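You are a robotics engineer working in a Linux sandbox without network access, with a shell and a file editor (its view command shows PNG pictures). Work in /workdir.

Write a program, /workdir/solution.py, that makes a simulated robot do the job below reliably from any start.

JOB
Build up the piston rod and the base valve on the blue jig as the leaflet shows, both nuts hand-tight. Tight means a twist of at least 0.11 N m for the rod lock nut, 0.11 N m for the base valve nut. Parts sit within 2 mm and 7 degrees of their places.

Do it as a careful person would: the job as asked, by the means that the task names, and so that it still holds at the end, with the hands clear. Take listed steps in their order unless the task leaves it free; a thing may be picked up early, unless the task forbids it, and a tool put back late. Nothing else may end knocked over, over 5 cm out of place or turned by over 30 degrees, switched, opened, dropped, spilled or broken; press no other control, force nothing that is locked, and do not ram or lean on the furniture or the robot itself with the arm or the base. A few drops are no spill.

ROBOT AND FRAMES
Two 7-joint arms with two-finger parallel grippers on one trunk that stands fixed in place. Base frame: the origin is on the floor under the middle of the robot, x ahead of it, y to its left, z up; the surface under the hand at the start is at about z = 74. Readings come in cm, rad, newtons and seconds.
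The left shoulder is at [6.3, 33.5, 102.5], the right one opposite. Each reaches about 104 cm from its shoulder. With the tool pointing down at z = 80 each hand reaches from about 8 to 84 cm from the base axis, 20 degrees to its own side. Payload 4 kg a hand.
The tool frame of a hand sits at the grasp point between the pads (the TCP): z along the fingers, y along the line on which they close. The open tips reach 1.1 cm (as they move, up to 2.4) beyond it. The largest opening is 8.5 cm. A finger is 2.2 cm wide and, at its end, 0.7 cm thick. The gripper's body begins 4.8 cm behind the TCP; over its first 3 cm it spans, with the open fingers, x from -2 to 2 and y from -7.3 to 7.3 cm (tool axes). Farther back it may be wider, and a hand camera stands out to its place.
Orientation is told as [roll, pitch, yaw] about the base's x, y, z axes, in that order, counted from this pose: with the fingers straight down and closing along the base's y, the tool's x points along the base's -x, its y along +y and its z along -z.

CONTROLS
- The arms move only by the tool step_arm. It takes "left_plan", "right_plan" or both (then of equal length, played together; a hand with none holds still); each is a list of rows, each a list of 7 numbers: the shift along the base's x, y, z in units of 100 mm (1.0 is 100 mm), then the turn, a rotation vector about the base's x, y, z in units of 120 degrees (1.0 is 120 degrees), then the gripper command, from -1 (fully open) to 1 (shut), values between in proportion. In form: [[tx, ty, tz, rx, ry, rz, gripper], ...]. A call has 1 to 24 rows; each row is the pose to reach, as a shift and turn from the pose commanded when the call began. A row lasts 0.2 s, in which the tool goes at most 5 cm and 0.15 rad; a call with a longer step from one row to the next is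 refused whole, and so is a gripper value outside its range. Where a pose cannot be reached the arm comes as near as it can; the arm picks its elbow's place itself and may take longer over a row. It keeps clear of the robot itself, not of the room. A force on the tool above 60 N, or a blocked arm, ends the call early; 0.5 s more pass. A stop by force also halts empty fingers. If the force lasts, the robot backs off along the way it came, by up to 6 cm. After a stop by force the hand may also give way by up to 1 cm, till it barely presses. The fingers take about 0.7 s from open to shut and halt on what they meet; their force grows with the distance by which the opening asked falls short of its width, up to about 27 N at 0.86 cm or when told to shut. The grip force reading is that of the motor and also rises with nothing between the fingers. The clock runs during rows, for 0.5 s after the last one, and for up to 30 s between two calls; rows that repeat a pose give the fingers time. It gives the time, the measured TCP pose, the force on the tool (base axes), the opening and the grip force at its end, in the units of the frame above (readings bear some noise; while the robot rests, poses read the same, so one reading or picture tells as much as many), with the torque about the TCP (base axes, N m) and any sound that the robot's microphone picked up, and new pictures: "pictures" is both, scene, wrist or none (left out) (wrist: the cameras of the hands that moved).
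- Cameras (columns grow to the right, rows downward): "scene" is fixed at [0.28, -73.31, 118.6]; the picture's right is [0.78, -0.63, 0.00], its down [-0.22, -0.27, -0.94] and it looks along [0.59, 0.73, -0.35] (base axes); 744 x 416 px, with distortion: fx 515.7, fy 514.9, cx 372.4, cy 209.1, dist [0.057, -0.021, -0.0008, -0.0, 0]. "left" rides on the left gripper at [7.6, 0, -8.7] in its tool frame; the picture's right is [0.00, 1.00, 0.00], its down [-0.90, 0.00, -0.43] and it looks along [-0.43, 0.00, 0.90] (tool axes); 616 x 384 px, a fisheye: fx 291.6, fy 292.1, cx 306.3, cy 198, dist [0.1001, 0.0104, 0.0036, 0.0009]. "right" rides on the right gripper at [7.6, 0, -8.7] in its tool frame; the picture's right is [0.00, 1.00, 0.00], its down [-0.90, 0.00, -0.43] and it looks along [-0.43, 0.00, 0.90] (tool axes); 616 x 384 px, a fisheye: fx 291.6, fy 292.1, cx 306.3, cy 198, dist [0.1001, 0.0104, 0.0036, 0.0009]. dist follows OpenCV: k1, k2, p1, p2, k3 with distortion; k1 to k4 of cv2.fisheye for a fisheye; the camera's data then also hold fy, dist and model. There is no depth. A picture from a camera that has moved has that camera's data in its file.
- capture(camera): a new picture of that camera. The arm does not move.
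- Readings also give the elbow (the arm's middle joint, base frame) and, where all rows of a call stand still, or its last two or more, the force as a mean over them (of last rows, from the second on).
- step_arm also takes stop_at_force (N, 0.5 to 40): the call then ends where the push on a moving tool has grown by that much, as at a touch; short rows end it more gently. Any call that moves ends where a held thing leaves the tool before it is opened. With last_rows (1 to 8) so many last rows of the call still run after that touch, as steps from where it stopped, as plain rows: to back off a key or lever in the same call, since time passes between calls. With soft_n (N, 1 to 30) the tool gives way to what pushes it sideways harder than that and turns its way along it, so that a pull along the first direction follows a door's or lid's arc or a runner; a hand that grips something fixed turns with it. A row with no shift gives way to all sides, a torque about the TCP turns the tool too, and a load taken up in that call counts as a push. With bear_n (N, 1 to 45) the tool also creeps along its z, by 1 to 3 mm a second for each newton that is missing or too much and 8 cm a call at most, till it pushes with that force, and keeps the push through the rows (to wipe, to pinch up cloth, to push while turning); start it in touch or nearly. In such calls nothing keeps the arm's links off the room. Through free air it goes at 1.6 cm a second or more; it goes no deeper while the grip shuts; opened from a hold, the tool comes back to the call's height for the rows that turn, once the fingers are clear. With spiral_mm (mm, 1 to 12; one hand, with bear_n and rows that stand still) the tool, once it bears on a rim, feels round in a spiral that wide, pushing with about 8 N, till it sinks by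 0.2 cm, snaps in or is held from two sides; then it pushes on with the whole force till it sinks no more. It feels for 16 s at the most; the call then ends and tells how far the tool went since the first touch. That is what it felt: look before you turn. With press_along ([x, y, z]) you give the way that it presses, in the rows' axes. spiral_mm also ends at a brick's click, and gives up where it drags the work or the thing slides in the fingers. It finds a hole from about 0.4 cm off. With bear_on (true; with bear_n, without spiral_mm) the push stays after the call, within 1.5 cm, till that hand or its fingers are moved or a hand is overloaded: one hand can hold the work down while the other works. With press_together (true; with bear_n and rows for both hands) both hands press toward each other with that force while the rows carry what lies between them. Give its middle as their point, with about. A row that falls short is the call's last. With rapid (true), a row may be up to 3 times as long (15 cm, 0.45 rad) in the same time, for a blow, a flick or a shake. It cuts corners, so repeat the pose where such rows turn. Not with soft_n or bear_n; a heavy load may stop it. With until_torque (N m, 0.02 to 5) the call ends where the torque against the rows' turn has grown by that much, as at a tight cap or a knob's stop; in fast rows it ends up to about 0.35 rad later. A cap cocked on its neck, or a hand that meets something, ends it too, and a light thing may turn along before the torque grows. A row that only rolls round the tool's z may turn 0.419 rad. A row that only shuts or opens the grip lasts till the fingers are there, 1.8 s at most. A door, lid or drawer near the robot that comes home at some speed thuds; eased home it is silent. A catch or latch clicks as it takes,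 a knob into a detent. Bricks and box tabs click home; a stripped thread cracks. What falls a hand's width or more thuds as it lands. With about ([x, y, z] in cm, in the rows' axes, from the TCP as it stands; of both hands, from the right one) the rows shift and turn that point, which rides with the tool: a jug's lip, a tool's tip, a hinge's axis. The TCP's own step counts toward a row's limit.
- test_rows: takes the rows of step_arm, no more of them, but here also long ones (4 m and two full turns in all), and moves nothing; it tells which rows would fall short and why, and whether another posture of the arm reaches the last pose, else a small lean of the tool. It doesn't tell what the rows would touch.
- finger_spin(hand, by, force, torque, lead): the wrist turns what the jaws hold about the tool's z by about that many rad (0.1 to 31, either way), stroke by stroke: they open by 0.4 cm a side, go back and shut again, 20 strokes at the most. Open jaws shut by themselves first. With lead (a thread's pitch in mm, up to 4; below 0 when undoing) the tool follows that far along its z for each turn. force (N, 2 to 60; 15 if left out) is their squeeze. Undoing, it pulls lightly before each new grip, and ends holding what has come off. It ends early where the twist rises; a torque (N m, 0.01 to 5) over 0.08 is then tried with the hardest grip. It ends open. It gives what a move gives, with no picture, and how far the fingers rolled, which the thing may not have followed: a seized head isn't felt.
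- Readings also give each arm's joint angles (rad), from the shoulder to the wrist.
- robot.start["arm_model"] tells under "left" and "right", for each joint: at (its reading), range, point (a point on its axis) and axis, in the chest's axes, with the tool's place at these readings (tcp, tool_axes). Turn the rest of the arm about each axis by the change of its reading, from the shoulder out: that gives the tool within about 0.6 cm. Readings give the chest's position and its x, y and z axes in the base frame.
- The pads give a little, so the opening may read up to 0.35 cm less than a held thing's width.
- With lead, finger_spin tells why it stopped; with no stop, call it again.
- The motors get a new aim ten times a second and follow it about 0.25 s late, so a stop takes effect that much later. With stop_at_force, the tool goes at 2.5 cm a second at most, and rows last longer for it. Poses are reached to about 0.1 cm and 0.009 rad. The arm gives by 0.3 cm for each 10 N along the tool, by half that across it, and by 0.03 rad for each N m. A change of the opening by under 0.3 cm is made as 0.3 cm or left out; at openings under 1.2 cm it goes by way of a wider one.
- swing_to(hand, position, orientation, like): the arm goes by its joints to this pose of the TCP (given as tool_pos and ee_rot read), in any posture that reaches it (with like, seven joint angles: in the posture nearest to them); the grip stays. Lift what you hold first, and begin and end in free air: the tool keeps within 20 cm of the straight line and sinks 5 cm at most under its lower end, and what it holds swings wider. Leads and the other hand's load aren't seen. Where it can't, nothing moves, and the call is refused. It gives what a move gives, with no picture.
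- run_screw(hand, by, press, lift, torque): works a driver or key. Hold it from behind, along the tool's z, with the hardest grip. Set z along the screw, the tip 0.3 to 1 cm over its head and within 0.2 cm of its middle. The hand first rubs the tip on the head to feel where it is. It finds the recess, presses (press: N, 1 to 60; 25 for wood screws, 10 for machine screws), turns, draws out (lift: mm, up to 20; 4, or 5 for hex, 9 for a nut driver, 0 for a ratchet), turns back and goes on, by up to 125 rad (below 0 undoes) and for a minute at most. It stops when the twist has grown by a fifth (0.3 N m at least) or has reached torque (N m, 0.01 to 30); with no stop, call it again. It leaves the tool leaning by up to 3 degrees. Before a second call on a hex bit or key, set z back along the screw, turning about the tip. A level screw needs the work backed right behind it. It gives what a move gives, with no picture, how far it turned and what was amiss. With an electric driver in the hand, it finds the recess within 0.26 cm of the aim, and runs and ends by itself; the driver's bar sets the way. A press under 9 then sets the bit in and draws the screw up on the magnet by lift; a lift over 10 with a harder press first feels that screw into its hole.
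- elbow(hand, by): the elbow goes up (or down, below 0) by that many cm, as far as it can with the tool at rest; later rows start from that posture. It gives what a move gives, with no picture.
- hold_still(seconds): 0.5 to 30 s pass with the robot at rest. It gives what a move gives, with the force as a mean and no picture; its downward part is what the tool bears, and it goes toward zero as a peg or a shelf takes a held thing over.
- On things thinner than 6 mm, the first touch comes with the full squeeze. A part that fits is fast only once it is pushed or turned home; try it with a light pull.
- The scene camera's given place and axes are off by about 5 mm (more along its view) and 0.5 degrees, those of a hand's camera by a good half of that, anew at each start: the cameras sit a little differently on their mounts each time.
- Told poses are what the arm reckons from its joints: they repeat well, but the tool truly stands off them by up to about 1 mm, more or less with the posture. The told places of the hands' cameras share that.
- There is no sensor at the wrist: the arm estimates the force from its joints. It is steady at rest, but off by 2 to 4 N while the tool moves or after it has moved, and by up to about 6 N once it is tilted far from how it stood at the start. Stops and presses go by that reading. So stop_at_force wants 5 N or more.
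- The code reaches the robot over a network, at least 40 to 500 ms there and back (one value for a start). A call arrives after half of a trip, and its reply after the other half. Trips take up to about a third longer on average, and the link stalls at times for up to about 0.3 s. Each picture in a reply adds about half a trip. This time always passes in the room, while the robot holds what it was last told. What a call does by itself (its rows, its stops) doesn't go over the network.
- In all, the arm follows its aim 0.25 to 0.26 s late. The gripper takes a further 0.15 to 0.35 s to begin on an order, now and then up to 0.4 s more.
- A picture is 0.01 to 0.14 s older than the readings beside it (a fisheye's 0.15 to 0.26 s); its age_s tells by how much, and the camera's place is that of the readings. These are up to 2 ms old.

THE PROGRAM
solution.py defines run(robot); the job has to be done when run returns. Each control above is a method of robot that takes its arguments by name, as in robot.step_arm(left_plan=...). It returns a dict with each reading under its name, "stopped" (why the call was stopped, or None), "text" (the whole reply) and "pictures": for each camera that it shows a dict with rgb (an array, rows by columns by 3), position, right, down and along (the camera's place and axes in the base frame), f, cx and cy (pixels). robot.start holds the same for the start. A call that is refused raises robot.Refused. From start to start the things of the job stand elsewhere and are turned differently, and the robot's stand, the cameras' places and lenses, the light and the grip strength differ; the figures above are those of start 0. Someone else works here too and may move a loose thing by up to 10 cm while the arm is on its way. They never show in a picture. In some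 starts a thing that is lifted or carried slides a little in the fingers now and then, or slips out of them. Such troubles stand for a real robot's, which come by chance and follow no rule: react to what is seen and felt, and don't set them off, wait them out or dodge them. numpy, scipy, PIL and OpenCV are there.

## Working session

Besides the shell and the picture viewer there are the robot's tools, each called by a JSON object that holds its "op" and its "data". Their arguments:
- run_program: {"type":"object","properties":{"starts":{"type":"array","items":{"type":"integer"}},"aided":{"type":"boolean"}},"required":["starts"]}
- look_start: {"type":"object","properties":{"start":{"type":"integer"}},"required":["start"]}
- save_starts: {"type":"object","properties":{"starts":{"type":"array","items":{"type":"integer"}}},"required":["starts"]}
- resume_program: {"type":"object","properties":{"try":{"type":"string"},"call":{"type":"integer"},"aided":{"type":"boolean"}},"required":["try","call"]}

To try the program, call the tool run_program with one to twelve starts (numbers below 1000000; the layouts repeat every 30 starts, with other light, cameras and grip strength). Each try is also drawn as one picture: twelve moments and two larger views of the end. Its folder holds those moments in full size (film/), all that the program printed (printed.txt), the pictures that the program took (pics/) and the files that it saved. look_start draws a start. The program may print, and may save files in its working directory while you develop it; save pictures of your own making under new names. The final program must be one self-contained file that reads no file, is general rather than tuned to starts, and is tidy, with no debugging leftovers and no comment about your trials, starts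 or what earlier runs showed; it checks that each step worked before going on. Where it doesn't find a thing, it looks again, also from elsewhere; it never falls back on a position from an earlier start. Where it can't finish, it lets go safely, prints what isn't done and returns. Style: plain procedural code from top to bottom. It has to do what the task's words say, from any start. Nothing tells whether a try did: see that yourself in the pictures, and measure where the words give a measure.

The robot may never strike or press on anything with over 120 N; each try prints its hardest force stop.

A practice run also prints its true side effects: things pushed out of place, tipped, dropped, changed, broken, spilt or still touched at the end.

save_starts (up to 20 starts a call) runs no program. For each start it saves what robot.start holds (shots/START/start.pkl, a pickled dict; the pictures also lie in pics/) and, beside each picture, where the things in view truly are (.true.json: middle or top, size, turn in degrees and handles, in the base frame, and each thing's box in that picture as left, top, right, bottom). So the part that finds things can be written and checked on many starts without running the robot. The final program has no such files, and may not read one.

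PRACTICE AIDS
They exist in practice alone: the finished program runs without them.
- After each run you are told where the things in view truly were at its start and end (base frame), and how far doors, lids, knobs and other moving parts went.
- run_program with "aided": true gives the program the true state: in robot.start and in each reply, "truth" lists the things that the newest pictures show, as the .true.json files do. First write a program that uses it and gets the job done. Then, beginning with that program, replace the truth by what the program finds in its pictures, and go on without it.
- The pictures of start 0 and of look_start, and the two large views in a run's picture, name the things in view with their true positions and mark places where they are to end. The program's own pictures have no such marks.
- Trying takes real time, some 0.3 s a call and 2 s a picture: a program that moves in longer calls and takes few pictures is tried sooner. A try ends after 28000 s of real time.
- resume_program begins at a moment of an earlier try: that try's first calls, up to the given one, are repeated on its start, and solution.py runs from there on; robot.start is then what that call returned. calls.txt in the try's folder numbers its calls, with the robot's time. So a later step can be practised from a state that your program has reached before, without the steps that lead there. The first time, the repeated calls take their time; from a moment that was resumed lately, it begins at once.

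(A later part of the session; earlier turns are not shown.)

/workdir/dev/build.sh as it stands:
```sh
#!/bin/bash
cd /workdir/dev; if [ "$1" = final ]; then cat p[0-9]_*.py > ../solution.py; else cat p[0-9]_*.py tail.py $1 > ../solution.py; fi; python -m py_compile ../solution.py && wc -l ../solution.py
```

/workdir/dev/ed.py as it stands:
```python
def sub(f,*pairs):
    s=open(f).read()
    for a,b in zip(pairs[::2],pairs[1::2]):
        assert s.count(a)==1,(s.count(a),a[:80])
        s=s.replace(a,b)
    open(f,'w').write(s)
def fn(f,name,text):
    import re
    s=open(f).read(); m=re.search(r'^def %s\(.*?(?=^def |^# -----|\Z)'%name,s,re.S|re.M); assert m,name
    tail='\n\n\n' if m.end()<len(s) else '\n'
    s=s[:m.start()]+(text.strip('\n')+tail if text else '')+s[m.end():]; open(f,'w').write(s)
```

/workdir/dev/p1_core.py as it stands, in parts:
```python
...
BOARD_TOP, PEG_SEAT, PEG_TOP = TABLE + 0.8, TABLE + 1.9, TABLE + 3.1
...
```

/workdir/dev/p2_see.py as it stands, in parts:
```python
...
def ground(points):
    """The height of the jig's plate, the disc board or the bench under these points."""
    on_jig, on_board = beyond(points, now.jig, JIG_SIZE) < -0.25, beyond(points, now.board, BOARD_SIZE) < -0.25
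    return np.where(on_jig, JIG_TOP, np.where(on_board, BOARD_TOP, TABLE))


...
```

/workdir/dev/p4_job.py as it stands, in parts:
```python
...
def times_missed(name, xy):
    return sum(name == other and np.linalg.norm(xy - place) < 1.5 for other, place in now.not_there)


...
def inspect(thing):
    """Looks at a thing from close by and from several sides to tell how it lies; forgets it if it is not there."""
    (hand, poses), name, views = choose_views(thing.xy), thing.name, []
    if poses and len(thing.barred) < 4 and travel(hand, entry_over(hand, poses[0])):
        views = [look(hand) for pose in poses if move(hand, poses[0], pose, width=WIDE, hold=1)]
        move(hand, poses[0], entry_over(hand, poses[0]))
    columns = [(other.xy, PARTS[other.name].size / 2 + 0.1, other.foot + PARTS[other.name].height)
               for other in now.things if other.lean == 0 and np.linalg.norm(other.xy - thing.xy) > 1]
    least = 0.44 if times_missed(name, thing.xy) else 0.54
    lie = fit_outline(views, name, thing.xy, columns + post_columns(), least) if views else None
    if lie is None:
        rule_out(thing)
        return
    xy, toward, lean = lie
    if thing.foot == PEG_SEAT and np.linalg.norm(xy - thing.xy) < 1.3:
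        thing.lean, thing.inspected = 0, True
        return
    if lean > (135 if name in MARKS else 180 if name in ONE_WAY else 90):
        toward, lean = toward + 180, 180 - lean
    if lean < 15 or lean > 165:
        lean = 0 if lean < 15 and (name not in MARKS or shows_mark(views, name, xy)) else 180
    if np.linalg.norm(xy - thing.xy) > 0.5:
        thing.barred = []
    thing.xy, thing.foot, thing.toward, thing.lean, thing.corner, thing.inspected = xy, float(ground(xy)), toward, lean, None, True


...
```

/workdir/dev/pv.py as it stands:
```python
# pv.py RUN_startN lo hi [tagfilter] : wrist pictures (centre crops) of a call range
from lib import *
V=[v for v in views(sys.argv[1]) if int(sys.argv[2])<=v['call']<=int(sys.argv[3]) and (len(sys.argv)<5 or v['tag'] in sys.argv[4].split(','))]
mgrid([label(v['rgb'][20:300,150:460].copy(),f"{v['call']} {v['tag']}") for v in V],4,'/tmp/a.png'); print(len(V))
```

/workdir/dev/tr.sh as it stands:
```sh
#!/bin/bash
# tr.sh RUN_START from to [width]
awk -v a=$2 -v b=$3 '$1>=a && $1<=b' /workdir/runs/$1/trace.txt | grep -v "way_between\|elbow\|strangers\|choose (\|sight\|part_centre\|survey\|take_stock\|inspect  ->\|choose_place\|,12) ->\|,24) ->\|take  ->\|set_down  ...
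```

View /tmp/a.png

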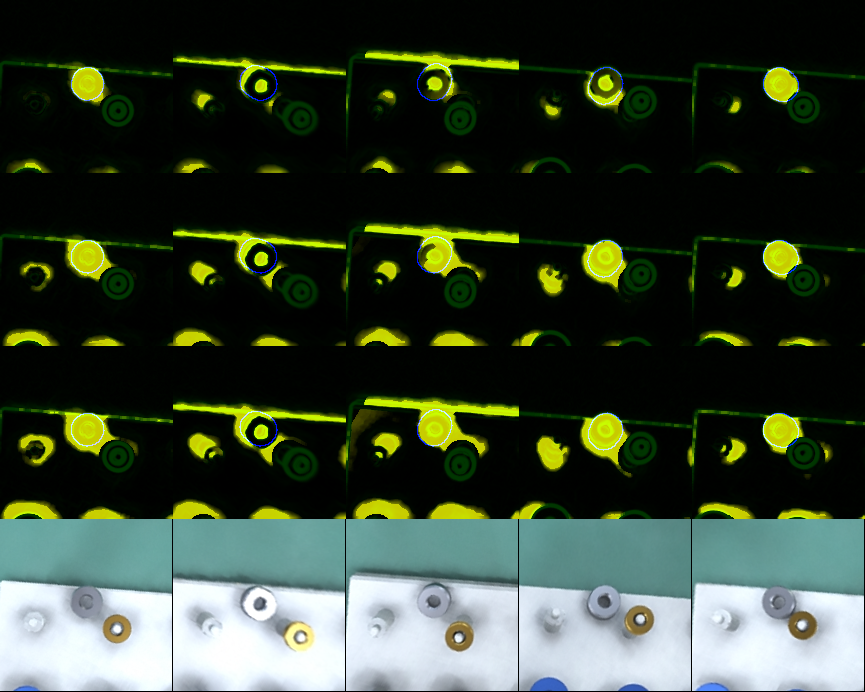

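```bash
cd /workdir/dev; cat > /tmp/ed1.py <<'E'
import sys; sys.path.insert(0,'/workdir/dev')
from ed import *
sub('p4_job.py','''least = 0.44 if times_missed(name, thing.xy) else 0.54''','''least = 0.42 if times_missed(name, thing.xy) or ground(thing.xy) == BOARD_TOP else 0.54''')
E
python /tmp/ed1.py; ./build.sh
```

```text
1487 ../solution.py
```

{"op": "run_program", "data": {"starts": [306,307,310,311,312,314,316,319,331,332,339,347], "aided": true}}

```text
start 306: the program ran to its end; ended at 1561 s after 853 calls; force stops 0; side effects: none; picture: runs/037_start306/film.png
truly, at the start (base frame, cm): foam buffer middle [78.9, 34.3, 75.3], turned 145.0 degrees; striker cap middle [53.9, -10.1, 74.5], turned -159.0 degrees; rod seal middle [45.5, 22.4, 74.4], turned -123.0 degrees; guide bush middle [74.8, 1.8, 75.0], turned 63.0 degrees; rebound bumper middle [39.9, -4.6, 74.5], turned 81.0 degrees; top-out spring middle [86.4, 33.8, 75.3], turned 170.0 degrees; spring collar middle [47.9, 3.5, 74.4], turned 18.0 degrees; stop plate middle [68.7, -37.6, 76.1], turned -73.0 degrees; small valve disc middle [65.4, -26.9, 76.0], turned -73.0 degrees; large valve disc middle [70.8, -25.2, 76.0], turned -73.0 degrees; banded piston middle [40.4, -25.7, 74.7], turned -40.0 degrees; large valve disc middle [72.4, -30.6, 76.0], turned -73.0 degrees; small valve disc middle [67.0, -32.2, 76.0], turned -73.0 degrees; spacer sleeve middle [50.2, -35.2, 74.5], turned -152.0 degrees; valve body middle [74.3, -6.8, 74.5], turned -38.0 degrees; large valve disc middle [74.0, -36.0, 76.0], turned -73.0 degrees
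truly, at the end (base frame, cm): foam buffer middle [65.0, 2.5, 79.5], turned 113.0 degrees; striker cap middle [65.0, 2.5, 81.3], turned -151.0 degrees; rod seal middle [65.0, 2.5, 82.2], turned -131.0 degrees; guide bush middle [65.0, 2.5, 83.7], turned 16.0 degrees; rebound bumper middle [64.9, 2.5, 85.2], turned 61.0 degrees; top-out spring middle [65.0, 2.6, 86.9], turned 136.0 degrees; spring collar middle [65.0, 2.5, 88.6], turned -14.0 degrees; stop plate middle [65.0, 2.5, 89.9], turned -61.0 degrees; banded piston middle [65.0, 2.5, 91.4], turned -13.0 degrees; large valve disc middle [65.0, 2.5, 92.3], turned -42.0 degrees; small valve disc middle [65.0, 2.5, 92.5], turned -49.0 degrees; spacer sleeve middle [65.0, 2.6, 93.2], turned -123.0 degrees; valve body middle [65.0, -7.4, 78.9], turned -54.0 degrees; large valve disc middle [65.0, -7.4, 79.6], turned -80.0 degrees; cone spring middle [65.1, -7.4, 80.3], turned -41.0 degrees; valve bolt middle [65.0, -7.5, 79.7], turned -154.0 degrees
All parts are fitted and both nuts are tight.

start 307: the program ran to its end; ended at 1661 s after 880 calls; force stops 0; side effects: none; picture: runs/037_start307/film.png
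truly, at the start (base frame, cm): foam buffer middle [91.5, 22.8, 75.3], turned -88.0 degrees; striker cap middle [42.0, 28.0, 74.5], turned -118.0 degrees; rod seal middle [68.9, 21.6, 74.4], turned -42.0 degrees; guide bush middle [71.4, 11.4, 75.0], turned -139.0 degrees; rebound bumper middle [49.6, -7.8, 74.5], turned -139.0 degrees; top-out spring middle [71.3, -7.9, 75.3], turned 160.0 degrees; spring collar middle [46.5, 6.2, 74.4], turned -79.0 degrees; stop plate middle [56.0, -30.8, 76.1], turned -88.0 degrees; small valve disc middle [55.6, -19.6, 76.0], turned -88.0 degrees; large valve disc middle [61.2, -19.4, 76.0], turned -88.0 degrees; banded piston middle [49.3, 21.3, 74.7], turned 73.0 degrees; large valve disc middle [61.4, -25.0, 76.0], turned -88.0 degrees; small valve disc middle [55.8, -25.2, 76.0], turned -88.0 degrees; spacer sleeve middle [39.3, -3.2, 74.5], turned 141.0 degrees; valve body middle [72.4, -33.1, 74.5], turned -34.0 degrees; large valve disc middle [61.6, -30.6, 76.0], turned -88.0 degrees
truly, at the end (base frame, cm): foam buffer middle [60.0, 7.6, 79.5], turned -91.0 degrees; striker cap middle [60.0, 7.6, 81.3], turned -136.0 degrees; rod seal middle [60.0, 7.5, 82.2], turned -32.0 degrees; guide bush middle [60.0, 7.5, 83.7], turned -148.0 degrees; rebound bumper middle [60.0, 7.5, 85.2], turned -130.0 degrees; top-out spring middle [59.9, 7.5, 86.9], turned 164.0 degrees; spring collar middle [60.0, 7.5, 88.6], turned -88.0 degrees; stop plate middle [60.0, 7.5, 89.9], turned -90.0 degrees; large valve disc middle [60.0, -2.5, 79.6], turned -47.0 degrees; banded piston middle [60.0, 7.5, 91.4], turned 58.0 degrees; large valve disc middle [60.0, 7.5, 92.3], turned -61.0 degrees; spacer sleeve middle [60.1, 7.5, 93.1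], turned 117.0 degrees; valve body middle [60.0, -2.5, 78.9], turned -7.0 degrees; cone spring middle [60.0, -2.4, 80.3], turned 102.0 degrees; valve bolt middle [60.0, -2.5, 79.7], turned 148.0 degrees; rod lock nut middle [60.0, 7.5, 94.3], turned 30.0 degrees
All parts are fitted and both nuts are tight.

start 310: the program ran to its end; ended at 1602 s after 842 calls; force stops 0; side effects: none; picture: runs/037_start310/film.png
truly, at the start (base frame, cm): foam buffer middle [56.7, 29.3, 75.3], turned -176.0 degrees; striker cap middle [61.9, 19.1, 74.5], turned 59.0 degrees; rod seal middle [68.1, 33.2, 74.4], turned -70.0 degrees; guide bush middle [76.7, 43.0, 75.0], turned 56.0 degrees; rebound bumper middle [51.8, 1.7, 74.5], turned -126.0 degrees; top-out spring middle [56.2, 18.7, 75.3], turned 177.0 degrees; spring collar middle [73.9, 6.1, 74.4], turned -29.0 degrees; stop plate middle [71.2, -31.6, 76.1], turned -86.0 degrees; small valve disc middle [70.5, -20.4, 76.0], turned -86.0 degrees; large valve disc middle [76.1, -20.0, 76.0], turned -86.0 degrees; banded piston middle [53.2, 13.0, 74.7], turned 159.0 degrees; large valve disc middle [76.5, -25.6, 76.0], turned -86.0 degrees; small valve disc middle [70.9, -26.0, 76.0], turned -86.0 degrees; spacer sleeve middle [48.8, 7.4, 74.5], turned 104.0 degrees; valve body middle [55.2, -13.7, 74.5], turned 102.0 degrees; large valve disc middle [76.8, -31.2, 76.0], turned -86.0 degrees
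truly, at the end (base frame, cm): foam buffer middle [65.0, 7.5, 79.5], turned -178.0 degrees; striker cap middle [65.0, 7.5, 81.3], turned 53.0 degrees; rod seal middle [65.0, 7.5, 82.2], turned -122.0 degrees; guide bush middle [65.0, 7.5, 83.7], turned 25.0 degrees; rebound bumper middle [65.0, 7.5, 85.2], turned -135.0 degrees; top-out spring middle [64.9, 7.5, 86.9], turned 159.0 degrees; spring collar middle [65.0, 7.5, 88.6], turned -78.0 degrees; stop plate middle [65.0, 7.6, 89.9], turned -71.0 degrees; banded piston middle [65.0, 7.5, 91.4], turned 149.0 degrees; large valve disc middle [65.0, -2.5, 79.6], turned -49.0 degrees; spacer sleeve middle [65.0, 7.5, 93.2], turned 95.0 degrees; valve body middle [65.0, -2.5, 78.9], turned 77.0 degrees; large valve disc middle [65.0, 7.5, 92.3], turned -75.0 degrees; cone spring middle [65.1, -2.5, 80.3], turned 42.0 degrees; valve bolt middle [65.0, -2.5, 79.7], turned -32.0 degrees; rod lock nut middle [65.0, 7.5, 94.3], turned 109.0 degrees
All parts are fitted and both nuts are tight.

start 311: the program ran to its end; ended at 1822 s after 952 calls; force stops 0; side effects: none; picture: runs/037_start311/film.png
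truly, at the start (base frame, cm): foam buffer middle [72.7, 39.1, 75.3], turned -139.0 degrees; striker cap middle [61.5, 20.0, 74.5], turned -8.0 degrees; rod seal middle [82.0, 34.6, 74.4], turned 42.0 degrees; guide bush middle [50.6, 22.1, 75.0], turned -120.0 degrees; rebound bumper middle [75.3, 22.5, 74.5], turned -3.0 degrees; top-out spring middle [75.5, 47.7, 75.3], turned -173.0 degrees; spring collar middle [55.4, -2.4, 74.4], turned -59.0 degrees; stop plate middle [67.8, -28.5, 76.1], turned -98.0 degrees; small valve disc middle [69.4, -17.4, 76.0], turned -98.0 degrees; large valve disc middle [75.0, -18.2, 76.0], turned -98.0 degrees; banded piston middle [58.2, -10.5, 74.7], turned 34.0 degrees; large valve disc middle [74.2, -23.7, 76.0], turned -98.0 degrees; small valve disc middle [68.6, -22.9, 76.0], turned -98.0 degrees; spacer sleeve middle [82.8, -9.7, 74.5], turned 17.0 degrees; valve body middle [53.4, -20.8, 74.5], turned -162.0 degrees; large valve disc middle [73.4, -29.3, 76.0], turned -98.0 degrees
truly, at the end (base frame, cm): foam buffer middle [70.1, 7.5, 79.5], turned 179.0 degrees; striker cap middle [70.0, 7.6, 81.3], turned -2.0 degrees; rod seal middle [70.0, 7.5, 82.2], turned 30.0 degrees; guide bush middle [70.0, 7.5, 83.7], turned -137.0 degrees; rebound bumper middle [70.0, 7.5, 85.2], turned -11.0 degrees; top-out spring middle [70.0, 7.6, 86.9], turned 155.0 degrees; spring collar middle [70.0, 7.5, 88.6], turned -37.0 degrees; stop plate middle [70.0, 7.5, 89.9], turned -76.0 degrees; large valve disc middle [70.0, -2.5, 79.6], turned -45.0 degrees; banded piston middle [70.0, 7.5, 91.4], turned 33.0 degrees; large valve disc middle [70.0, 7.5, 92.3], turned -81.0 degrees; spacer sleeve middle [70.0, 7.5, 93.2],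 turned 43.0 degrees; valve body middle [70.1, -2.5, 78.9], turned 175.0 degrees; cone spring middle [69.9, -2.5, 80.3], turned -168.0 degrees; valve bolt middle [70.0, -2.5, 79.7], turned -94.0 degrees; rod lock nut middle [70.0, 7.5, 94.3], turned 114.0 degrees
All parts are fitted and both nuts are tight.

start 312: the program ran to its end; ended at 1725 s after 896 calls; force stops 0; side effects: none; picture: runs/037_start312/film.png
truly, at the start (base frame, cm): foam buffer middle [48.4, 11.4, 75.3], turned -83.0 degrees; striker cap middle [40.3, 36.4, 74.5], turned -41.0 degrees; rod seal middle [86.5, 26.0, 74.4], turned 112.0 degrees; guide bush middle [59.4, 17.3, 75.0], turned 170.0 degrees; rebound bumper middle [88.9, 18.6, 74.5], turned 33.0 degrees; top-out spring middle [53.8, 3.6, 75.3], turned 147.0 degrees; spring collar middle [67.2, 26.0, 74.4], turned 19.0 degrees; stop plate middle [63.4, -23.3, 76.1], turned -111.0 degrees; small valve disc middle [67.4, -12.9, 76.0], turned -111.0 degrees; large valve disc middle [72.7, -14.9, 76.0], turned -111.0 degrees; banded piston middle [50.0, -5.9, 74.7], turned 140.0 degrees; large valve disc middle [70.6, -20.1, 76.0], turned -111.0 degrees; small valve disc middle [65.4, -18.1, 76.0], turned -111.0 degrees; spacer sleeve middle [46.9, 3.3, 74.5], turned 3.0 degrees; valve body middle [70.9, -4.3, 74.5], turned -62.0 degrees; large valve disc middle [68.6, -25.3, 76.0], turned -111.0 degrees
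truly, at the end (base frame, cm): foam buffer middle [60.0, 7.5, 79.5], turned -89.0 degrees; striker cap middle [60.0, 7.5, 81.3], turned -63.0 degrees; rod seal middle [60.0, 7.5, 82.2], turned 94.0 degrees; guide bush middle [60.0, 7.5, 83.7], turned -167.0 degrees; rebound bumper middle [60.0, 7.5, 85.2], turned 15.0 degrees; top-out spring middle [60.1, 7.5, 86.9], turned -176.0 degrees; spring collar middle [60.0, 7.5, 88.6], turned 20.0 degrees; stop plate middle [60.0, 7.5, 89.9], turned -61.0 degrees; large valve disc middle [60.0, -2.5, 79.6], turned -51.0 degrees; banded piston middle [60.0, 7.5, 91.4], turned 178.0 degrees; large valve disc middle [60.0, 7.5, 92.3], turned -95.0 degrees; small valve disc middle [60.0, 7.5, 92.6], turned -112.0 degrees; spacer sleeve middle [60.0, 7.5, 93.2], turned -16.0 degrees; valve body middle [60.0, -2.5, 78.9], turned -57.0 degrees; cone spring middle [60.0, -2.5, 80.3], turned 33.0 degrees; valve bolt middle [60.0, -2.5, 79.7], turned 145.0 degrees
All parts are fitted and both nuts are tight.

start 314: the program ran to its end; ended at 1263 s after 570 calls; force stops 0; side effects: none; picture: runs/037_start314/film.png
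truly, at the start (base frame, cm): foam buffer middle [83.3, 0.7, 75.3], turned -161.0 degrees; striker cap middle [36.8, 15.8, 74.5], turned -127.0 degrees; rod seal middle [51.4, -4.0, 74.4], turned 121.0 degrees; guide bush middle [58.2, 11.3, 75.0], turned 13.0 degrees; rebound bumper middle [71.3, 14.9, 74.5], turned 30.0 degrees; top-out spring middle [56.2, -13.9, 75.3], turned 103.0 degrees; spring collar middle [55.7, 5.3, 74.4], turned -39.0 degrees; stop plate middle [66.6, -39.4, 76.1], turned -91.0 degrees; small valve disc middle [66.9, -28.2, 76.0], turned -91.0 degrees; large valve disc middle [72.5, -28.3, 76.0], turned -91.0 degrees; banded piston middle [51.0, -18.8, 74.7], turned -137.0 degrees; large valve disc middle [72.3, -33.9, 76.0], turned -91.0 degrees; small valve disc middle [66.7, -33.8, 76.0], turned -91.0 degrees; spacer sleeve middle [49.4, -13.3, 74.5], turned -135.0 degrees; valve body middle [52.2, -31.6, 74.5], turned 4.0 degrees; large valve disc middle [72.2, -39.5, 76.0], turned -91.0 degrees
truly, at the end (base frame, cm): foam buffer middle [65.0, -2.5, 79.5], turned -121.0 degrees; striker cap middle [65.0, -2.5, 81.3], turned -161.0 degrees; rod seal middle [65.0, -2.5, 89.4], turned 146.0 degrees; guide bush middle [58.2, 11.3, 75.0], turned 13.0 degrees; rebound bumper middle [71.3, 14.9, 74.5], turned 30.0 degrees; top-out spring middle [56.2, -13.9, 75.3], turned 103.0 degrees; spring collar middle [55.7, 5.3, 74.4], turned -39.0 degrees; stop plate middle [66.6, -39.4, 76.1], turned -91.0 degrees; small valve disc middle [66.9, -28.2, 76.0], turned -91.0 degrees; large valve disc middle [72.5, -28.3, 76.0], turned -91.0 degrees; banded piston middle [51.0, -18.8, 74.7], turned -137.0 degrees; large valve disc middle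 [72.3, -33.9, 76.0], turned -91.0 degrees; small valve disc middle [66.7, -33.8, 76.0], turned -91.0 degrees; spacer sleeve middle [49.4, -13.3, 74.5], turned -135.0 degrees; valve body middle [52.2, -31.6, 74.5], turned 4.0 degrees; large valve disc middle [72.2, -39.5, 76.0], turned -91.0 degrees
Not fitted: rod seal, guide bush, rebound bumper, top-out spring, spring collar, stop plate, small disc, large disc, banded piston, large disc, small disc, spacer sleeve, rod lock nut, valve bolt, valve body, large disc, cone spring, base valve nut

start 316: the program ran to its end; ended at 958 s after 478 calls; force stops 0; side effects: none; picture: runs/037_start316/film.png
truly, at the start (base frame, cm): foam buffer middle [73.5, 4.1, 75.3], turned 135.0 degrees; striker cap middle [77.8, 26.6, 74.5], turned 165.0 degrees; rod seal middle [52.2, -12.5, 74.4], turned -22.0 degrees; guide bush middle [61.6, 14.2, 75.0], turned -121.0 degrees; rebound bumper middle [77.5, -16.5, 74.5], turned 45.0 degrees; top-out spring middle [43.6, 3.2, 75.3], turned -5.0 degrees; spring collar middle [45.8, -11.5, 74.4], turned 4.0 degrees; stop plate middle [67.3, -41.9, 76.1], turned -90.0 degrees; small valve disc middle [67.3, -30.8, 76.0], turned -90.0 degrees; large valve disc middle [72.9, -30.7, 76.0], turned -90.0 degrees; banded piston middle [72.8, -10.1, 74.7], turned 88.0 degrees; large valve disc middle [72.9, -36.3, 76.0], turned -90.0 degrees; small valve disc middle [67.3, -36.4, 76.0], turned -90.0 degrees; spacer sleeve middle [78.9, -22.8, 74.5], turned 158.0 degrees; valve body middle [44.3, -41.7, 74.5], turned 115.0 degrees; large valve disc middle [72.9, -41.9, 76.0], turned -90.0 degrees
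truly, at the end (base frame, cm): foam buffer middle [65.0, -7.5, 79.5], turned 126.0 degrees; striker cap middle [65.0, -7.5, 81.3], turned 146.0 degrees; rod seal middle [65.0, -7.4, 82.2], turned -4.0 degrees; guide bush middle [61.6, 14.2, 75.0], turned -121.0 degrees; rebound bumper middle [77.5, -16.5, 74.5], turned 45.0 degrees; top-out spring middle [43.6, 3.2, 75.3], turned -5.0 degrees; spring collar middle [45.8, -11.5, 74.4], turned 4.0 degrees; stop plate middle [67.3, -41.9, 76.1], turned -90.0 degrees; small valve disc middle [67.3, -30.8, 76.0], turned -90.0 degrees; large valve disc middle [72.9, -30.7, 76.0], turned -90.0 degrees; banded piston middle [72.8, -10.1, 74.7], turned 88.0 degrees; large valve disc middle [72.9, -36.3, 76.0], turned -90.0 degrees; small valve disc middle [67.3, -36.4, 76.0], turned -90.0 degrees; spacer sleeve middle [78.9, -22.8, 74.5], turned 158.0 degrees; valve body middle [44.3, -41.7, 74.5], turned 115.0 degrees; large valve disc middle [72.9, -41.9, 76.0], turned -90.0 degrees
Not fitted: rod seal, guide bush, rebound bumper, top-out spring, spring collar, stop plate, small disc, large disc, banded piston, large disc, small disc, spacer sleeve, rod lock nut, valve bolt, valve body, large disc, cone spring, base valve nut

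start 319: the program ran to its end; ended at 2085 s after 1047 calls; force stops 0; side effects: none; picture: runs/037_start319/film.png
truly, at the start (base frame, cm): foam buffer middle [52.9, 37.2, 75.3], turned -44.0 degrees; striker cap middle [69.3, 32.6, 74.5], turned 176.0 degrees; rod seal middle [57.0, 23.5, 74.4], turned 65.0 degrees; guide bush middle [41.9, 23.0, 75.0], turned -39.0 degrees; rebound bumper middle [50.2, -10.1, 74.5], turned 97.0 degrees; top-out spring middle [41.5, 3.6, 75.3], turned -104.0 degrees; spring collar middle [44.1, 8.4, 74.4], turned 128.0 degrees; stop plate middle [67.5, -27.6, 76.1], turned -91.0 degrees; small valve disc middle [67.7, -16.4, 76.0], turned -91.0 degrees; large valve disc middle [73.3, -16.5, 76.0], turned -91.0 degrees; banded piston middle [51.7, 8.4, 74.7], turned -30.0 degrees; large valve disc middle [73.2, -22.1, 76.0], turned -91.0 degrees; small valve disc middle [67.6, -22.0, 76.0], turned -91.0 degrees; spacer sleeve middle [61.8, -10.7, 74.5], turned -175.0 degrees; valve body middle [32.8, -1.4, 74.5], turned 98.0 degrees; large valve disc middle [73.1, -27.7, 76.0], turned -91.0 degrees
truly, at the end (base frame, cm): foam buffer middle [60.0, 7.5, 79.5], turned -59.0 degrees; striker cap middle [60.0, 7.6, 81.3], turned 144.0 degrees; rod seal middle [59.9, 7.5, 82.2], turned 31.0 degrees; guide bush middle [60.0, 7.6, 83.7], turned -63.0 degrees; rebound bumper middle [60.0, 7.6, 85.2], turned 147.0 degrees; top-out spring middle [59.9, 7.6, 86.9], turned -145.0 degrees; spring collar middle [60.0, 7.5, 88.6], turned 111.0 degrees; stop plate middle [60.0, 7.5, 89.9], turned -63.0 degrees; large valve disc middle [60.0, -2.5, 79.6], turned -63.0 degrees; banded piston middle [60.0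, 7.5, 91.4], turned -62.0 degrees; large valve disc middle [60.0, 7.5, 92.3], turned -56.0 degrees; spacer sleeve middle [60.0, 7.6, 93.2], turned 136.0 degrees; valve body middle [60.0, -2.4, 78.9], turned 37.0 degrees; cone spring middle [60.0, -2.4, 80.3], turned -168.0 degrees; valve bolt middle [60.0, -2.5, 79.7], turned 89.0 degrees; rod lock nut middle [60.0, 7.5, 94.3], turned -145.0 degrees
All parts are fitted and both nuts are tight.

start 331: the program ran to its end; ended at 1891 s after 870 calls; force stops 0; side effects: none; picture: runs/037_start331/film.png
truly, at the start (base frame, cm): foam buffer middle [53.7, 16.3, 75.3], turned -178.0 degrees; striker cap middle [69.1, 5.4, 74.5], turned -122.0 degrees; rod seal middle [46.0, -0.7, 74.4], turned 19.0 degrees; guide bush middle [45.7, 23.2, 75.0], turned 108.0 degrees; rebound bumper middle [36.4, -4.3, 74.5], turned -50.0 degrees; top-out spring middle [84.2, 12.0, 75.3], turned 169.0 degrees; spring collar middle [76.3, 13.8, 74.4], turned -9.0 degrees; stop plate middle [66.8, -40.1, 76.1], turned -78.0 degrees; small valve disc middle [64.5, -29.1, 76.0], turned -78.0 degrees; large valve disc middle [70.0, -28.0, 76.0], turned -78.0 degrees; banded piston middle [40.1, -32.8, 74.7], turned -122.0 degrees; large valve disc middle [71.1, -33.4, 76.0], turned -78.0 degrees; small valve disc middle [65.6, -34.6, 76.0], turned -78.0 degrees; spacer sleeve middle [55.0, -18.9, 74.5], turned -78.0 degrees; valve body middle [49.6, -17.4, 74.5], turned 163.0 degrees; large valve disc middle [72.3, -38.9, 76.0], turned -78.0 degrees
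truly, at the end (base frame, cm): foam buffer middle [65.0, -7.5, 79.5], turned 138.0 degrees; striker cap middle [65.0, -7.5, 81.3], turned -135.0 degrees; rod seal middle [64.9, -7.5, 82.2], turned 0.0 degrees; guide bush middle [65.0, -7.4, 83.7], turned 78.0 degrees; rebound bumper middle [65.0, -7.5, 85.2], turned -74.0 degrees; top-out spring middle [65.0, -7.5, 86.9], turned 164.0 degrees; spring collar middle [65.0, -7.4, 88.6], turned -15.0 degrees; stop plate middle [65.0, -7.5, 89.9], turned -87.0 degrees; large valve disc middle [65.0, -7.5, 90.6], turned -56.0 degrees; banded piston middle [65.0, -7.5, 91.4], turned -93.0 degrees; valve body middle [65.0, -17.5, 78.9], turned 109.0 degrees; large valve disc middle [65.0, -17.5, 79.6], turned -85.0 degrees; cone spring middle [65.0, -17.5, 80.3], turned -119.0 degrees; valve bolt middle [65.0, -17.5, 79.7], turned 85.0 degrees; rod lock nut middle [65.0, -7.5, 94.3], turned -138.0 degrees; base valve nut middle [65.0, -17.5, 81.4], turned 117.0 degrees
All parts are fitted and both nuts are tight.

start 332: the program ran to its end; ended at 1753 s after 851 calls; force stops 0; side effects: none; picture: runs/037_start332/film.png
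truly, at the start (base frame, cm): foam buffer middle [59.0, 8.0, 75.3], turned -158.0 degrees; striker cap middle [52.0, -0.7, 74.5], turned 99.0 degrees; rod seal middle [73.5, 13.7, 74.4], turned 48.0 degrees; guide bush middle [50.5, 16.6, 75.0], turned -27.0 degrees; rebound bumper middle [57.9, 13.5, 74.5], turned 106.0 degrees; top-out spring middle [92.8, 8.2, 75.3], turned -95.0 degrees; spring collar middle [74.1, -7.8, 74.4], turned -157.0 degrees; stop plate middle [70.6, -34.4, 76.1], turned -80.0 degrees; small valve disc middle [68.6, -23.4, 76.0], turned -80.0 degrees; large valve disc middle [74.1, -22.4, 76.0], turned -80.0 degrees; banded piston middle [67.4, -44.7, 74.7], turned -58.0 degrees; large valve disc middle [75.1, -27.9, 76.0], turned -80.0 degrees; small valve disc middle [69.6, -28.9, 76.0], turned -80.0 degrees; spacer sleeve middle [56.3, -33.3, 74.5], turned 12.0 degrees; valve body middle [59.7, -21.8, 74.5], turned 66.0 degrees; large valve disc middle [76.1, -33.4, 76.0], turned -80.0 degrees
truly, at the end (base frame, cm): foam buffer middle [65.0, -2.5, 79.5], turned -123.0 degrees; striker cap middle [65.0, -2.4, 81.3], turned 105.0 degrees; rod seal middle [65.0, -2.5, 82.2], turned 59.0 degrees; guide bush middle [65.0, -2.5, 83.7], turned -75.0 degrees; rebound bumper middle [65.0, -2.4, 85.2], turned 113.0 degrees; top-out spring middle [65.0, -2.4, 86.9], turned -97.0 degrees; spring collar middle [65.0, -2.4, 88.6], turned -177.0 degrees; stop plate middle [65.0, -2.4, 89.9], turned -47.0 degrees; banded piston middle [65.0, -2.5, 91.4], turned -16.0 degrees; large valve disc middle [65.0, -2.5, 92.3], turned -45.0 degrees; spacer sleeve middle [65.0, -2.5, 93.2], turned 4.0 degrees; valve body middle [65.0, -12.5, 78.9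], turned 35.0 degrees; large valve disc middle [65.0, -12.4, 79.6], turned -60.0 degrees; cone spring middle [64.9, -12.4, 80.3], turned -139.0 degrees; valve bolt middle [65.0, -12.5, 79.7], turned 145.0 degrees; rod lock nut middle [65.0, -2.5, 94.3], turned -121.0 degrees
All parts are fitted and both nuts are tight.

start 339: the program ran to its end; ended at 1950 s after 866 calls; force stops 0; side effects: none; picture: runs/037_start339/film.png
truly, at the start (base frame, cm): foam buffer middle [54.3, 14.9, 75.3], turned -133.0 degrees; striker cap middle [72.2, 4.5, 74.5], turned -10.0 degrees; rod seal middle [77.4, 24.3, 74.4], turned 67.0 degrees; guide bush middle [86.6, 31.1, 75.0], turned 40.0 degrees; rebound bumper middle [71.5, 17.5, 74.5], turned 18.0 degrees; top-out spring middle [57.6, 7.3, 75.3], turned -45.0 degrees; spring collar middle [55.3, 0.9, 74.4], turned -163.0 degrees; stop plate middle [63.5, -28.9, 76.1], turned -105.0 degrees; small valve disc middle [66.5, -18.1, 76.0], turned -105.0 degrees; large valve disc middle [71.9, -19.6, 76.0], turned -105.0 degrees; banded piston middle [56.7, -23.8, 74.7], turned 10.0 degrees; large valve disc middle [70.4, -25.0, 76.0], turned -105.0 degrees; small valve disc middle [65.0, -23.5, 76.0], turned -105.0 degrees; spacer sleeve middle [76.4, -9.3, 74.5], turned -82.0 degrees; valve body middle [61.7, -40.5, 74.5], turned 163.0 degrees; large valve disc middle [68.9, -30.4, 76.0], turned -105.0 degrees
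truly, at the end (base frame, cm): foam buffer middle [65.0, 2.5, 79.5], turned -120.0 degrees; striker cap middle [65.0, 2.5, 81.3], turned -31.0 degrees; rod seal middle [65.0, 2.5, 82.2], turned 30.0 degrees; guide bush middle [65.0, 2.5, 83.7], turned 14.0 degrees; rebound bumper middle [65.0, 2.6, 85.2], turned 1.0 degrees; top-out spring middle [65.1, 2.5, 86.9], turned -67.0 degrees; spring collar middle [65.0, 2.5, 88.6], turned -157.0 degrees; stop plate middle [65.0, 2.5, 89.9], turned -73.0 degrees; large valve disc middle [65.0, -7.5, 79.6], turned -53.0 degrees; banded piston middle [65.0, 2.5, 91.4], turned 60.0 degrees; large valve disc middle [65.0, 2.5, 92.3], turned -70.0 degrees; small valve disc middle [65.0, 2.5, 92.6], turned -65.0 degrees; spacer sleeve middle [65.0, 2.6, 93.2], turned -75.0 degrees; valve body middle [65.0, -7.4, 78.9], turned -161.0 degrees; large valve disc middle [65.0, 2.5, 90.6], turned -75.0 degrees; cone spring middle [65.1, -7.5, 80.3], turned -134.0 degrees
All parts are fitted and both nuts are tight.

start 347: the program ran to its end; ended at 1662 s after 893 calls; force stops 0; side effects: none; picture: runs/037_start347/film.png
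truly, at the start (base frame, cm): foam buffer middle [58.1, 20.1, 75.3], turned 65.0 degrees; striker cap middle [55.2, 33.6, 74.5], turned -74.0 degrees; rod seal middle [48.3, 23.1, 74.4], turned -119.0 degrees; guide bush middle [67.8, 16.1, 75.0], turned 12.0 degrees; rebound bumper middle [42.6, 21.2, 74.5], turned -61.0 degrees; top-out spring middle [74.9, 5.9, 75.3], turned 171.0 degrees; spring collar middle [69.0, 32.0, 74.4], turned 71.0 degrees; stop plate middle [67.0, -24.0, 76.1], turned -62.0 degrees; small valve disc middle [61.8, -14.1, 76.0], turned -62.0 degrees; large valve disc middle [66.7, -11.4, 76.0], turned -62.0 degrees; banded piston middle [46.4, 15.6, 74.7], turned 34.0 degrees; large valve disc middle [69.4, -16.4, 76.0], turned -62.0 degrees; small valve disc middle [64.4, -19.0, 76.0], turned -62.0 degrees; spacer sleeve middle [46.2, -24.1, 74.5], turned -33.0 degrees; valve body middle [42.1, -2.1, 74.5], turned -125.0 degrees; large valve disc middle [72.0, -21.3, 76.0], turned -62.0 degrees
truly, at the end (base frame, cm): foam buffer middle [60.0, 7.5, 79.5], turned 61.0 degrees; striker cap middle [60.0, 7.5, 81.3], turned -68.0 degrees; rod seal middle [60.0, 7.6, 82.2], turned -151.0 degrees; guide bush middle [60.0, 7.5, 83.7], turned 45.0 degrees; rebound bumper middle [60.0, 7.5, 85.2], turned -68.0 degrees; top-out spring middle [59.9, 7.6, 86.9], turned 148.0 degrees; spring collar middle [60.0, 7.6, 88.6], turned 43.0 degrees; stop plate middle [60.0, 7.5, 89.9], turned -61.0 degrees; banded piston middle [60.0, 7.5, 91.4], turned 23.0 degrees; valve body middle [60.0, -2.5, 78.9], turned -101.0 degrees; large valve disc middle [60.0, -2.5, 79.6], turned -52.0 degrees; cone spring middle [59.9, -2.5, 80.3], turned 161.0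 degrees; valve bolt middle [60.0, -2.5, 79.7], turned -154.0 degrees; base valve nut middle [60.0, -2.5, 81.4], turned 48.0 degrees
All parts are fitted and both nuts are tight.
```

```bash
cd /workdir/dev; python an2.py 037 | cut -c1-500; python an.py 037 | cut -c1-300; for s in 314 316; do n=$(grep -n ">fit ((rod seal" ../runs/037_start$s/trace.txt | head -1 | cut -d: -f2 | awk '{print $1}'); ./tr.sh 037_start$s $n $((n+110)) 200 | grep -v "carry\|stock" | sed 's/(<rod seal[^>]*>/(/; s/stopped in row.*//' | head -48; done
```

```text
306 nut@376 d SLIP g! I(66,28,9)
307 seal@115 g! I(73,29,0)
310 seal@114 g! I(70,28,0)
311 buffer@60 g! I(78,34,2) | nut@410 d on! m! d | spring@694 g! I(56,-38,0) g! I(56,-38,0)
312 large@291 m! | nut@669 g! I- S I(50,-15,179)
314 seal@113 on! d I- S I- S I- S I(62,-2,83) T g! m! I- S I- S m! I- S S I(62,-2,84) T g! I(61,-2,66) T g! I(63,-2,1) T! S I- S I- FAIL
316 seal@108 on! d I- S I- S S I- S S I- S I- S I- S S I- FAIL
319 seal@114 SLIP S I(55,16,180) | large@367 SLIP S m! | nut@473 SLIP S I(50,26,10) | large@744 I(49,1,2) SLIP S I- | spring@817 I(67,8,2) d
331 spring@630 g! I(76,-16,1)
332 seal@106 I(69,9,1) | sleeve@369 SLIP g! I(56,-33,0)
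339 bush@154 I(82,36,9) | nut@409 S
347 bush@130 SLIP g! I(68,16,2) | spring@651 g! I(66,-0,0) d high
306 S collar:el23 plate:el15 nut:down nut:move!@413 nut:grasp0F I large:el9 nut:el9
307 S buffer:thud seal:grasp0F I seal:sh1 plate:el10 small:el22 large:el15 nut:down large:el18 nut:down nut:el25
310 S buffer:thud seal:grasp0F I bush:off(-0.13,0.16) collar:el8 nut:down bolt:tip1 body:el23
311 S buffer:grasp0F I buffer:thud small:tip2 nut:down nut:el16 nut:move!@454 nut:down nut:PUTFAIL@460 body:el26 spring:grasp0F I spring:grasp0F I
312 S bush:el21 spring:off(-0.16,-0.27) spring:sh6 plate:el11 large:move!@307 large:tip1 piston:el24 small:el16 sleeve:el18 bolt:el18 large:el17 nut:grasp0F I S I
314 S buffer:el13 buffer:thud seal:down seal:el10 seal:PUTFAIL@153 I S I S I S I T seal:grasp0F I seal:move!@295 S I S I seal:move!@374 S S I T seal:grasp0F I T seal:grasp0F I T! S I S I
316 S buffer:thud cap:off(-0.08,-0.25) seal:off(-0.08,-0.25) seal:down seal:PUTFAIL@137 I S I S S I S S I S I S I S S I
319 S buffer:thud seal:move!@124 seal:el25 S seal:PUTFAIL@152 I seal:el20 spring:el25 small:el9 small:tip2 large:off(0.21,-0.01) piston:el21 large:thud large:move!@377 S large:PUTFAIL@405 large:move!@421 sleeve:el20 sleeve:tip2 nut:move!@494 S nut:PUTFAIL@522 I I large:grasp1 large:el17 S I I spring
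331 S buffer:el8 seal:el20 bumper:el10 plate:el16 nut:down spring:grasp0F I nut:down nut:el11
332 S buffer:el17 I bumper:el15 large:tip1 sleeve:move!@378 sleeve:grasp0F I sleeve:el23 nut:down bolt:el11 body:el25
339 S cap:down I spring:el11 large:tip2 piston:el23 large:el8 small:el11 S large:el15
347 S buffer:el19 cap:el11 bush:move!@138 bush:grasp0F I bush:el19 spring:down collar:sh2 sleeve:tip2 bolt:el16 spring:grasp0F I spring:down spring:noway
 113 232.1 put_on -> True
 113 232.1 fit -> True
 113 232.1 >fit ((rod seal,rod,7.80))
 119 245.4 >take ()
 123 251.2 face_share (view,rod seal,[51.45 -3.96],74.00) -> 1.00
 123 251.2 >grasp (,[ 51.02 -3.6 82. -40. 38. ],[ 51.02 -3.6 76.7 -40. 38. ])
 127 259.8 holds () -> True
 129 263.1 holds () -> True
 129 263.1 grasp -> True
 129 263.1 >put_on (,(rod seal,rod,7.80))
 130 266.1 holds () -> True
 131 266.9 offset_in_hand () -> [ 0.06 -0.04]
 132 268.6 >thread_on (,(rod seal,rod,7.80))
 136 275.1 ease_past (,94.50,82.30,False) -> True
 143 289.3 ease_past (,89.60,82.30,False) -> True
 144 290.8 lower! left want [ 64.52 -2.07 85. -30.03 38. ] at [ 64.59 -2.04 91.81 -29.89 38.27] F [0.7, 1.0, 3.6] w 3.28 g 0.1 
 145 292.2 lower! left want [ 64.52 -2.07 85. -30.03 38. ] at [ 64.59 -2.05 91.8 -29.71 38.27] F [1.5, 0.8, 5.5] w 3.28 g 0.3 
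 146 293.9 lower! left want [ 64.52 -2.07 85. -30.03 38. ] at [ 64.62 -2.04 91.78 -30.03 38.33] F [2.0, 0.5, 4.8] w 3.31 g 0.2 
 146 293.9 thread_on -> False
 146 293.9 holds () -> True
 148 298.2 >set_down ()
 149 302.6 holds () -> True
 153 313.8 put_on -> False
 153 313.8 >take ()
 156 324.0 face_share (view,rod seal,[41. -1.],74.00) -> 0.00
 157 326.5 >inspect ()
 169 355.2 fit_outline (,rod seal,[41. -1.],(([ 44.27 -28.57],1.12,75.20),([48.01 10.07],1.05,75.20),([ 49.4 -13.3],1.00,75.00),([ 51.12 -18.84],1.70,75.50),([ 51.46 -45.21],1.05,74.85),([ 52.25 -31.6
 169 355.2 truth 
 196 406.6 >inspect ()
 204 427.1 fit_outline (,rod seal,[103.14 -68.45],(([ 44.27 -28.57],1.12,75.20),([48.01 10.07],1.05,75.20),([ 49.4 -13.3],1.00,75.00),([ 51.12 -18.84],1.70,75.50),([ 51.46 -45.21],1.05,74.85),([ 52.25
 204 427.1 truth 
 108 217.8 put_on -> True
 108 217.8 fit -> True
 108 217.8 >fit ((rod seal,rod,7.80))
 108 217.8 >take ()
 111 223.7 face_share (view,rod seal,[ 52.02 -12.67],74.00) -> 1.00
 111 223.7 >grasp (,[ 51.59 -12.31 82. -40. 38. ],[ 51.59 -12.31 76.7 -40. 38. ])
 115 232.1 holds () -> True
 117 235.2 holds () -> True
 117 235.2 grasp -> True
 117 235.2 >put_on (,(rod seal,rod,7.80))
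 118 237.9 holds () -> True
 119 238.7 offset_in_hand () -> [-0.08 -0.25]
 120 240.3 >thread_on (,(rod seal,rod,7.80))
 124 247.0 ease_past (,94.50,82.30,False) -> True
 127 253.4 ease_past (,89.60,82.30,False) -> True
 128 254.8 lower! left want [ 64.5 -7.17 85. -30.28 38. ] at [ 64.57 -7.1 91.54 -30.26 37.99] F [1.9, 2.9, 2.3] w 3.33 g 0.8 
 129 256.2 lower! left want [ 64.5 -7.17 85. -30.28 38. ] at [ 64.57 -7.09 91.53 -30.08 38.22] F [-0.1, 5.4, 0.8] w 3.33 g 1.6 
 130 257.9 lower! left want [ 64.5 -7.17 85. -30.28 38. ] at [ 64.57 -7.1 91.52 -30.41 38.22] F [1.4, 4.0, 3.0] w 3.33 g 0.7 
 130 257.9 thread_on -> False
 130 257.9 holds () -> True
 132 262.0 >set_down ()
 133 266.3 holds () -> True
 137 276.9 put_on -> False
 137 276.9 >take ()
 140 287.6 face_share (view,rod seal,[50.51 12.17],74.00) -> 0.00
 141 289.9 >inspect ()
 153 315.5 fit_outline (,rod seal,[50.51 12.17],(([43.64 3.01],1.20,76.60),([ 44.29 -41.72],1.90,75.10),([ 45.74 -11.6 ],1.50,74.80),([ 55.2 -20.81],1.12,75.20),([60.67 4.59],1.05,78.10),([61.64 13.96
 153 315.5 truth 
 180 363.3 >inspect ()
 192 390.1 fit_outline (,rod seal,[ 69.35 -16.57],(([43.64 3.01],1.20,76.60),([ 44.29 -41.72],1.90,75.10),([ 45.74 -11.6 ],1.50,74.80),([ 55.2 -20.81],1.12,75.20),([60.67 4.59],1.05,78.10),([61.64 13.
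 192 390.1 truth 
```

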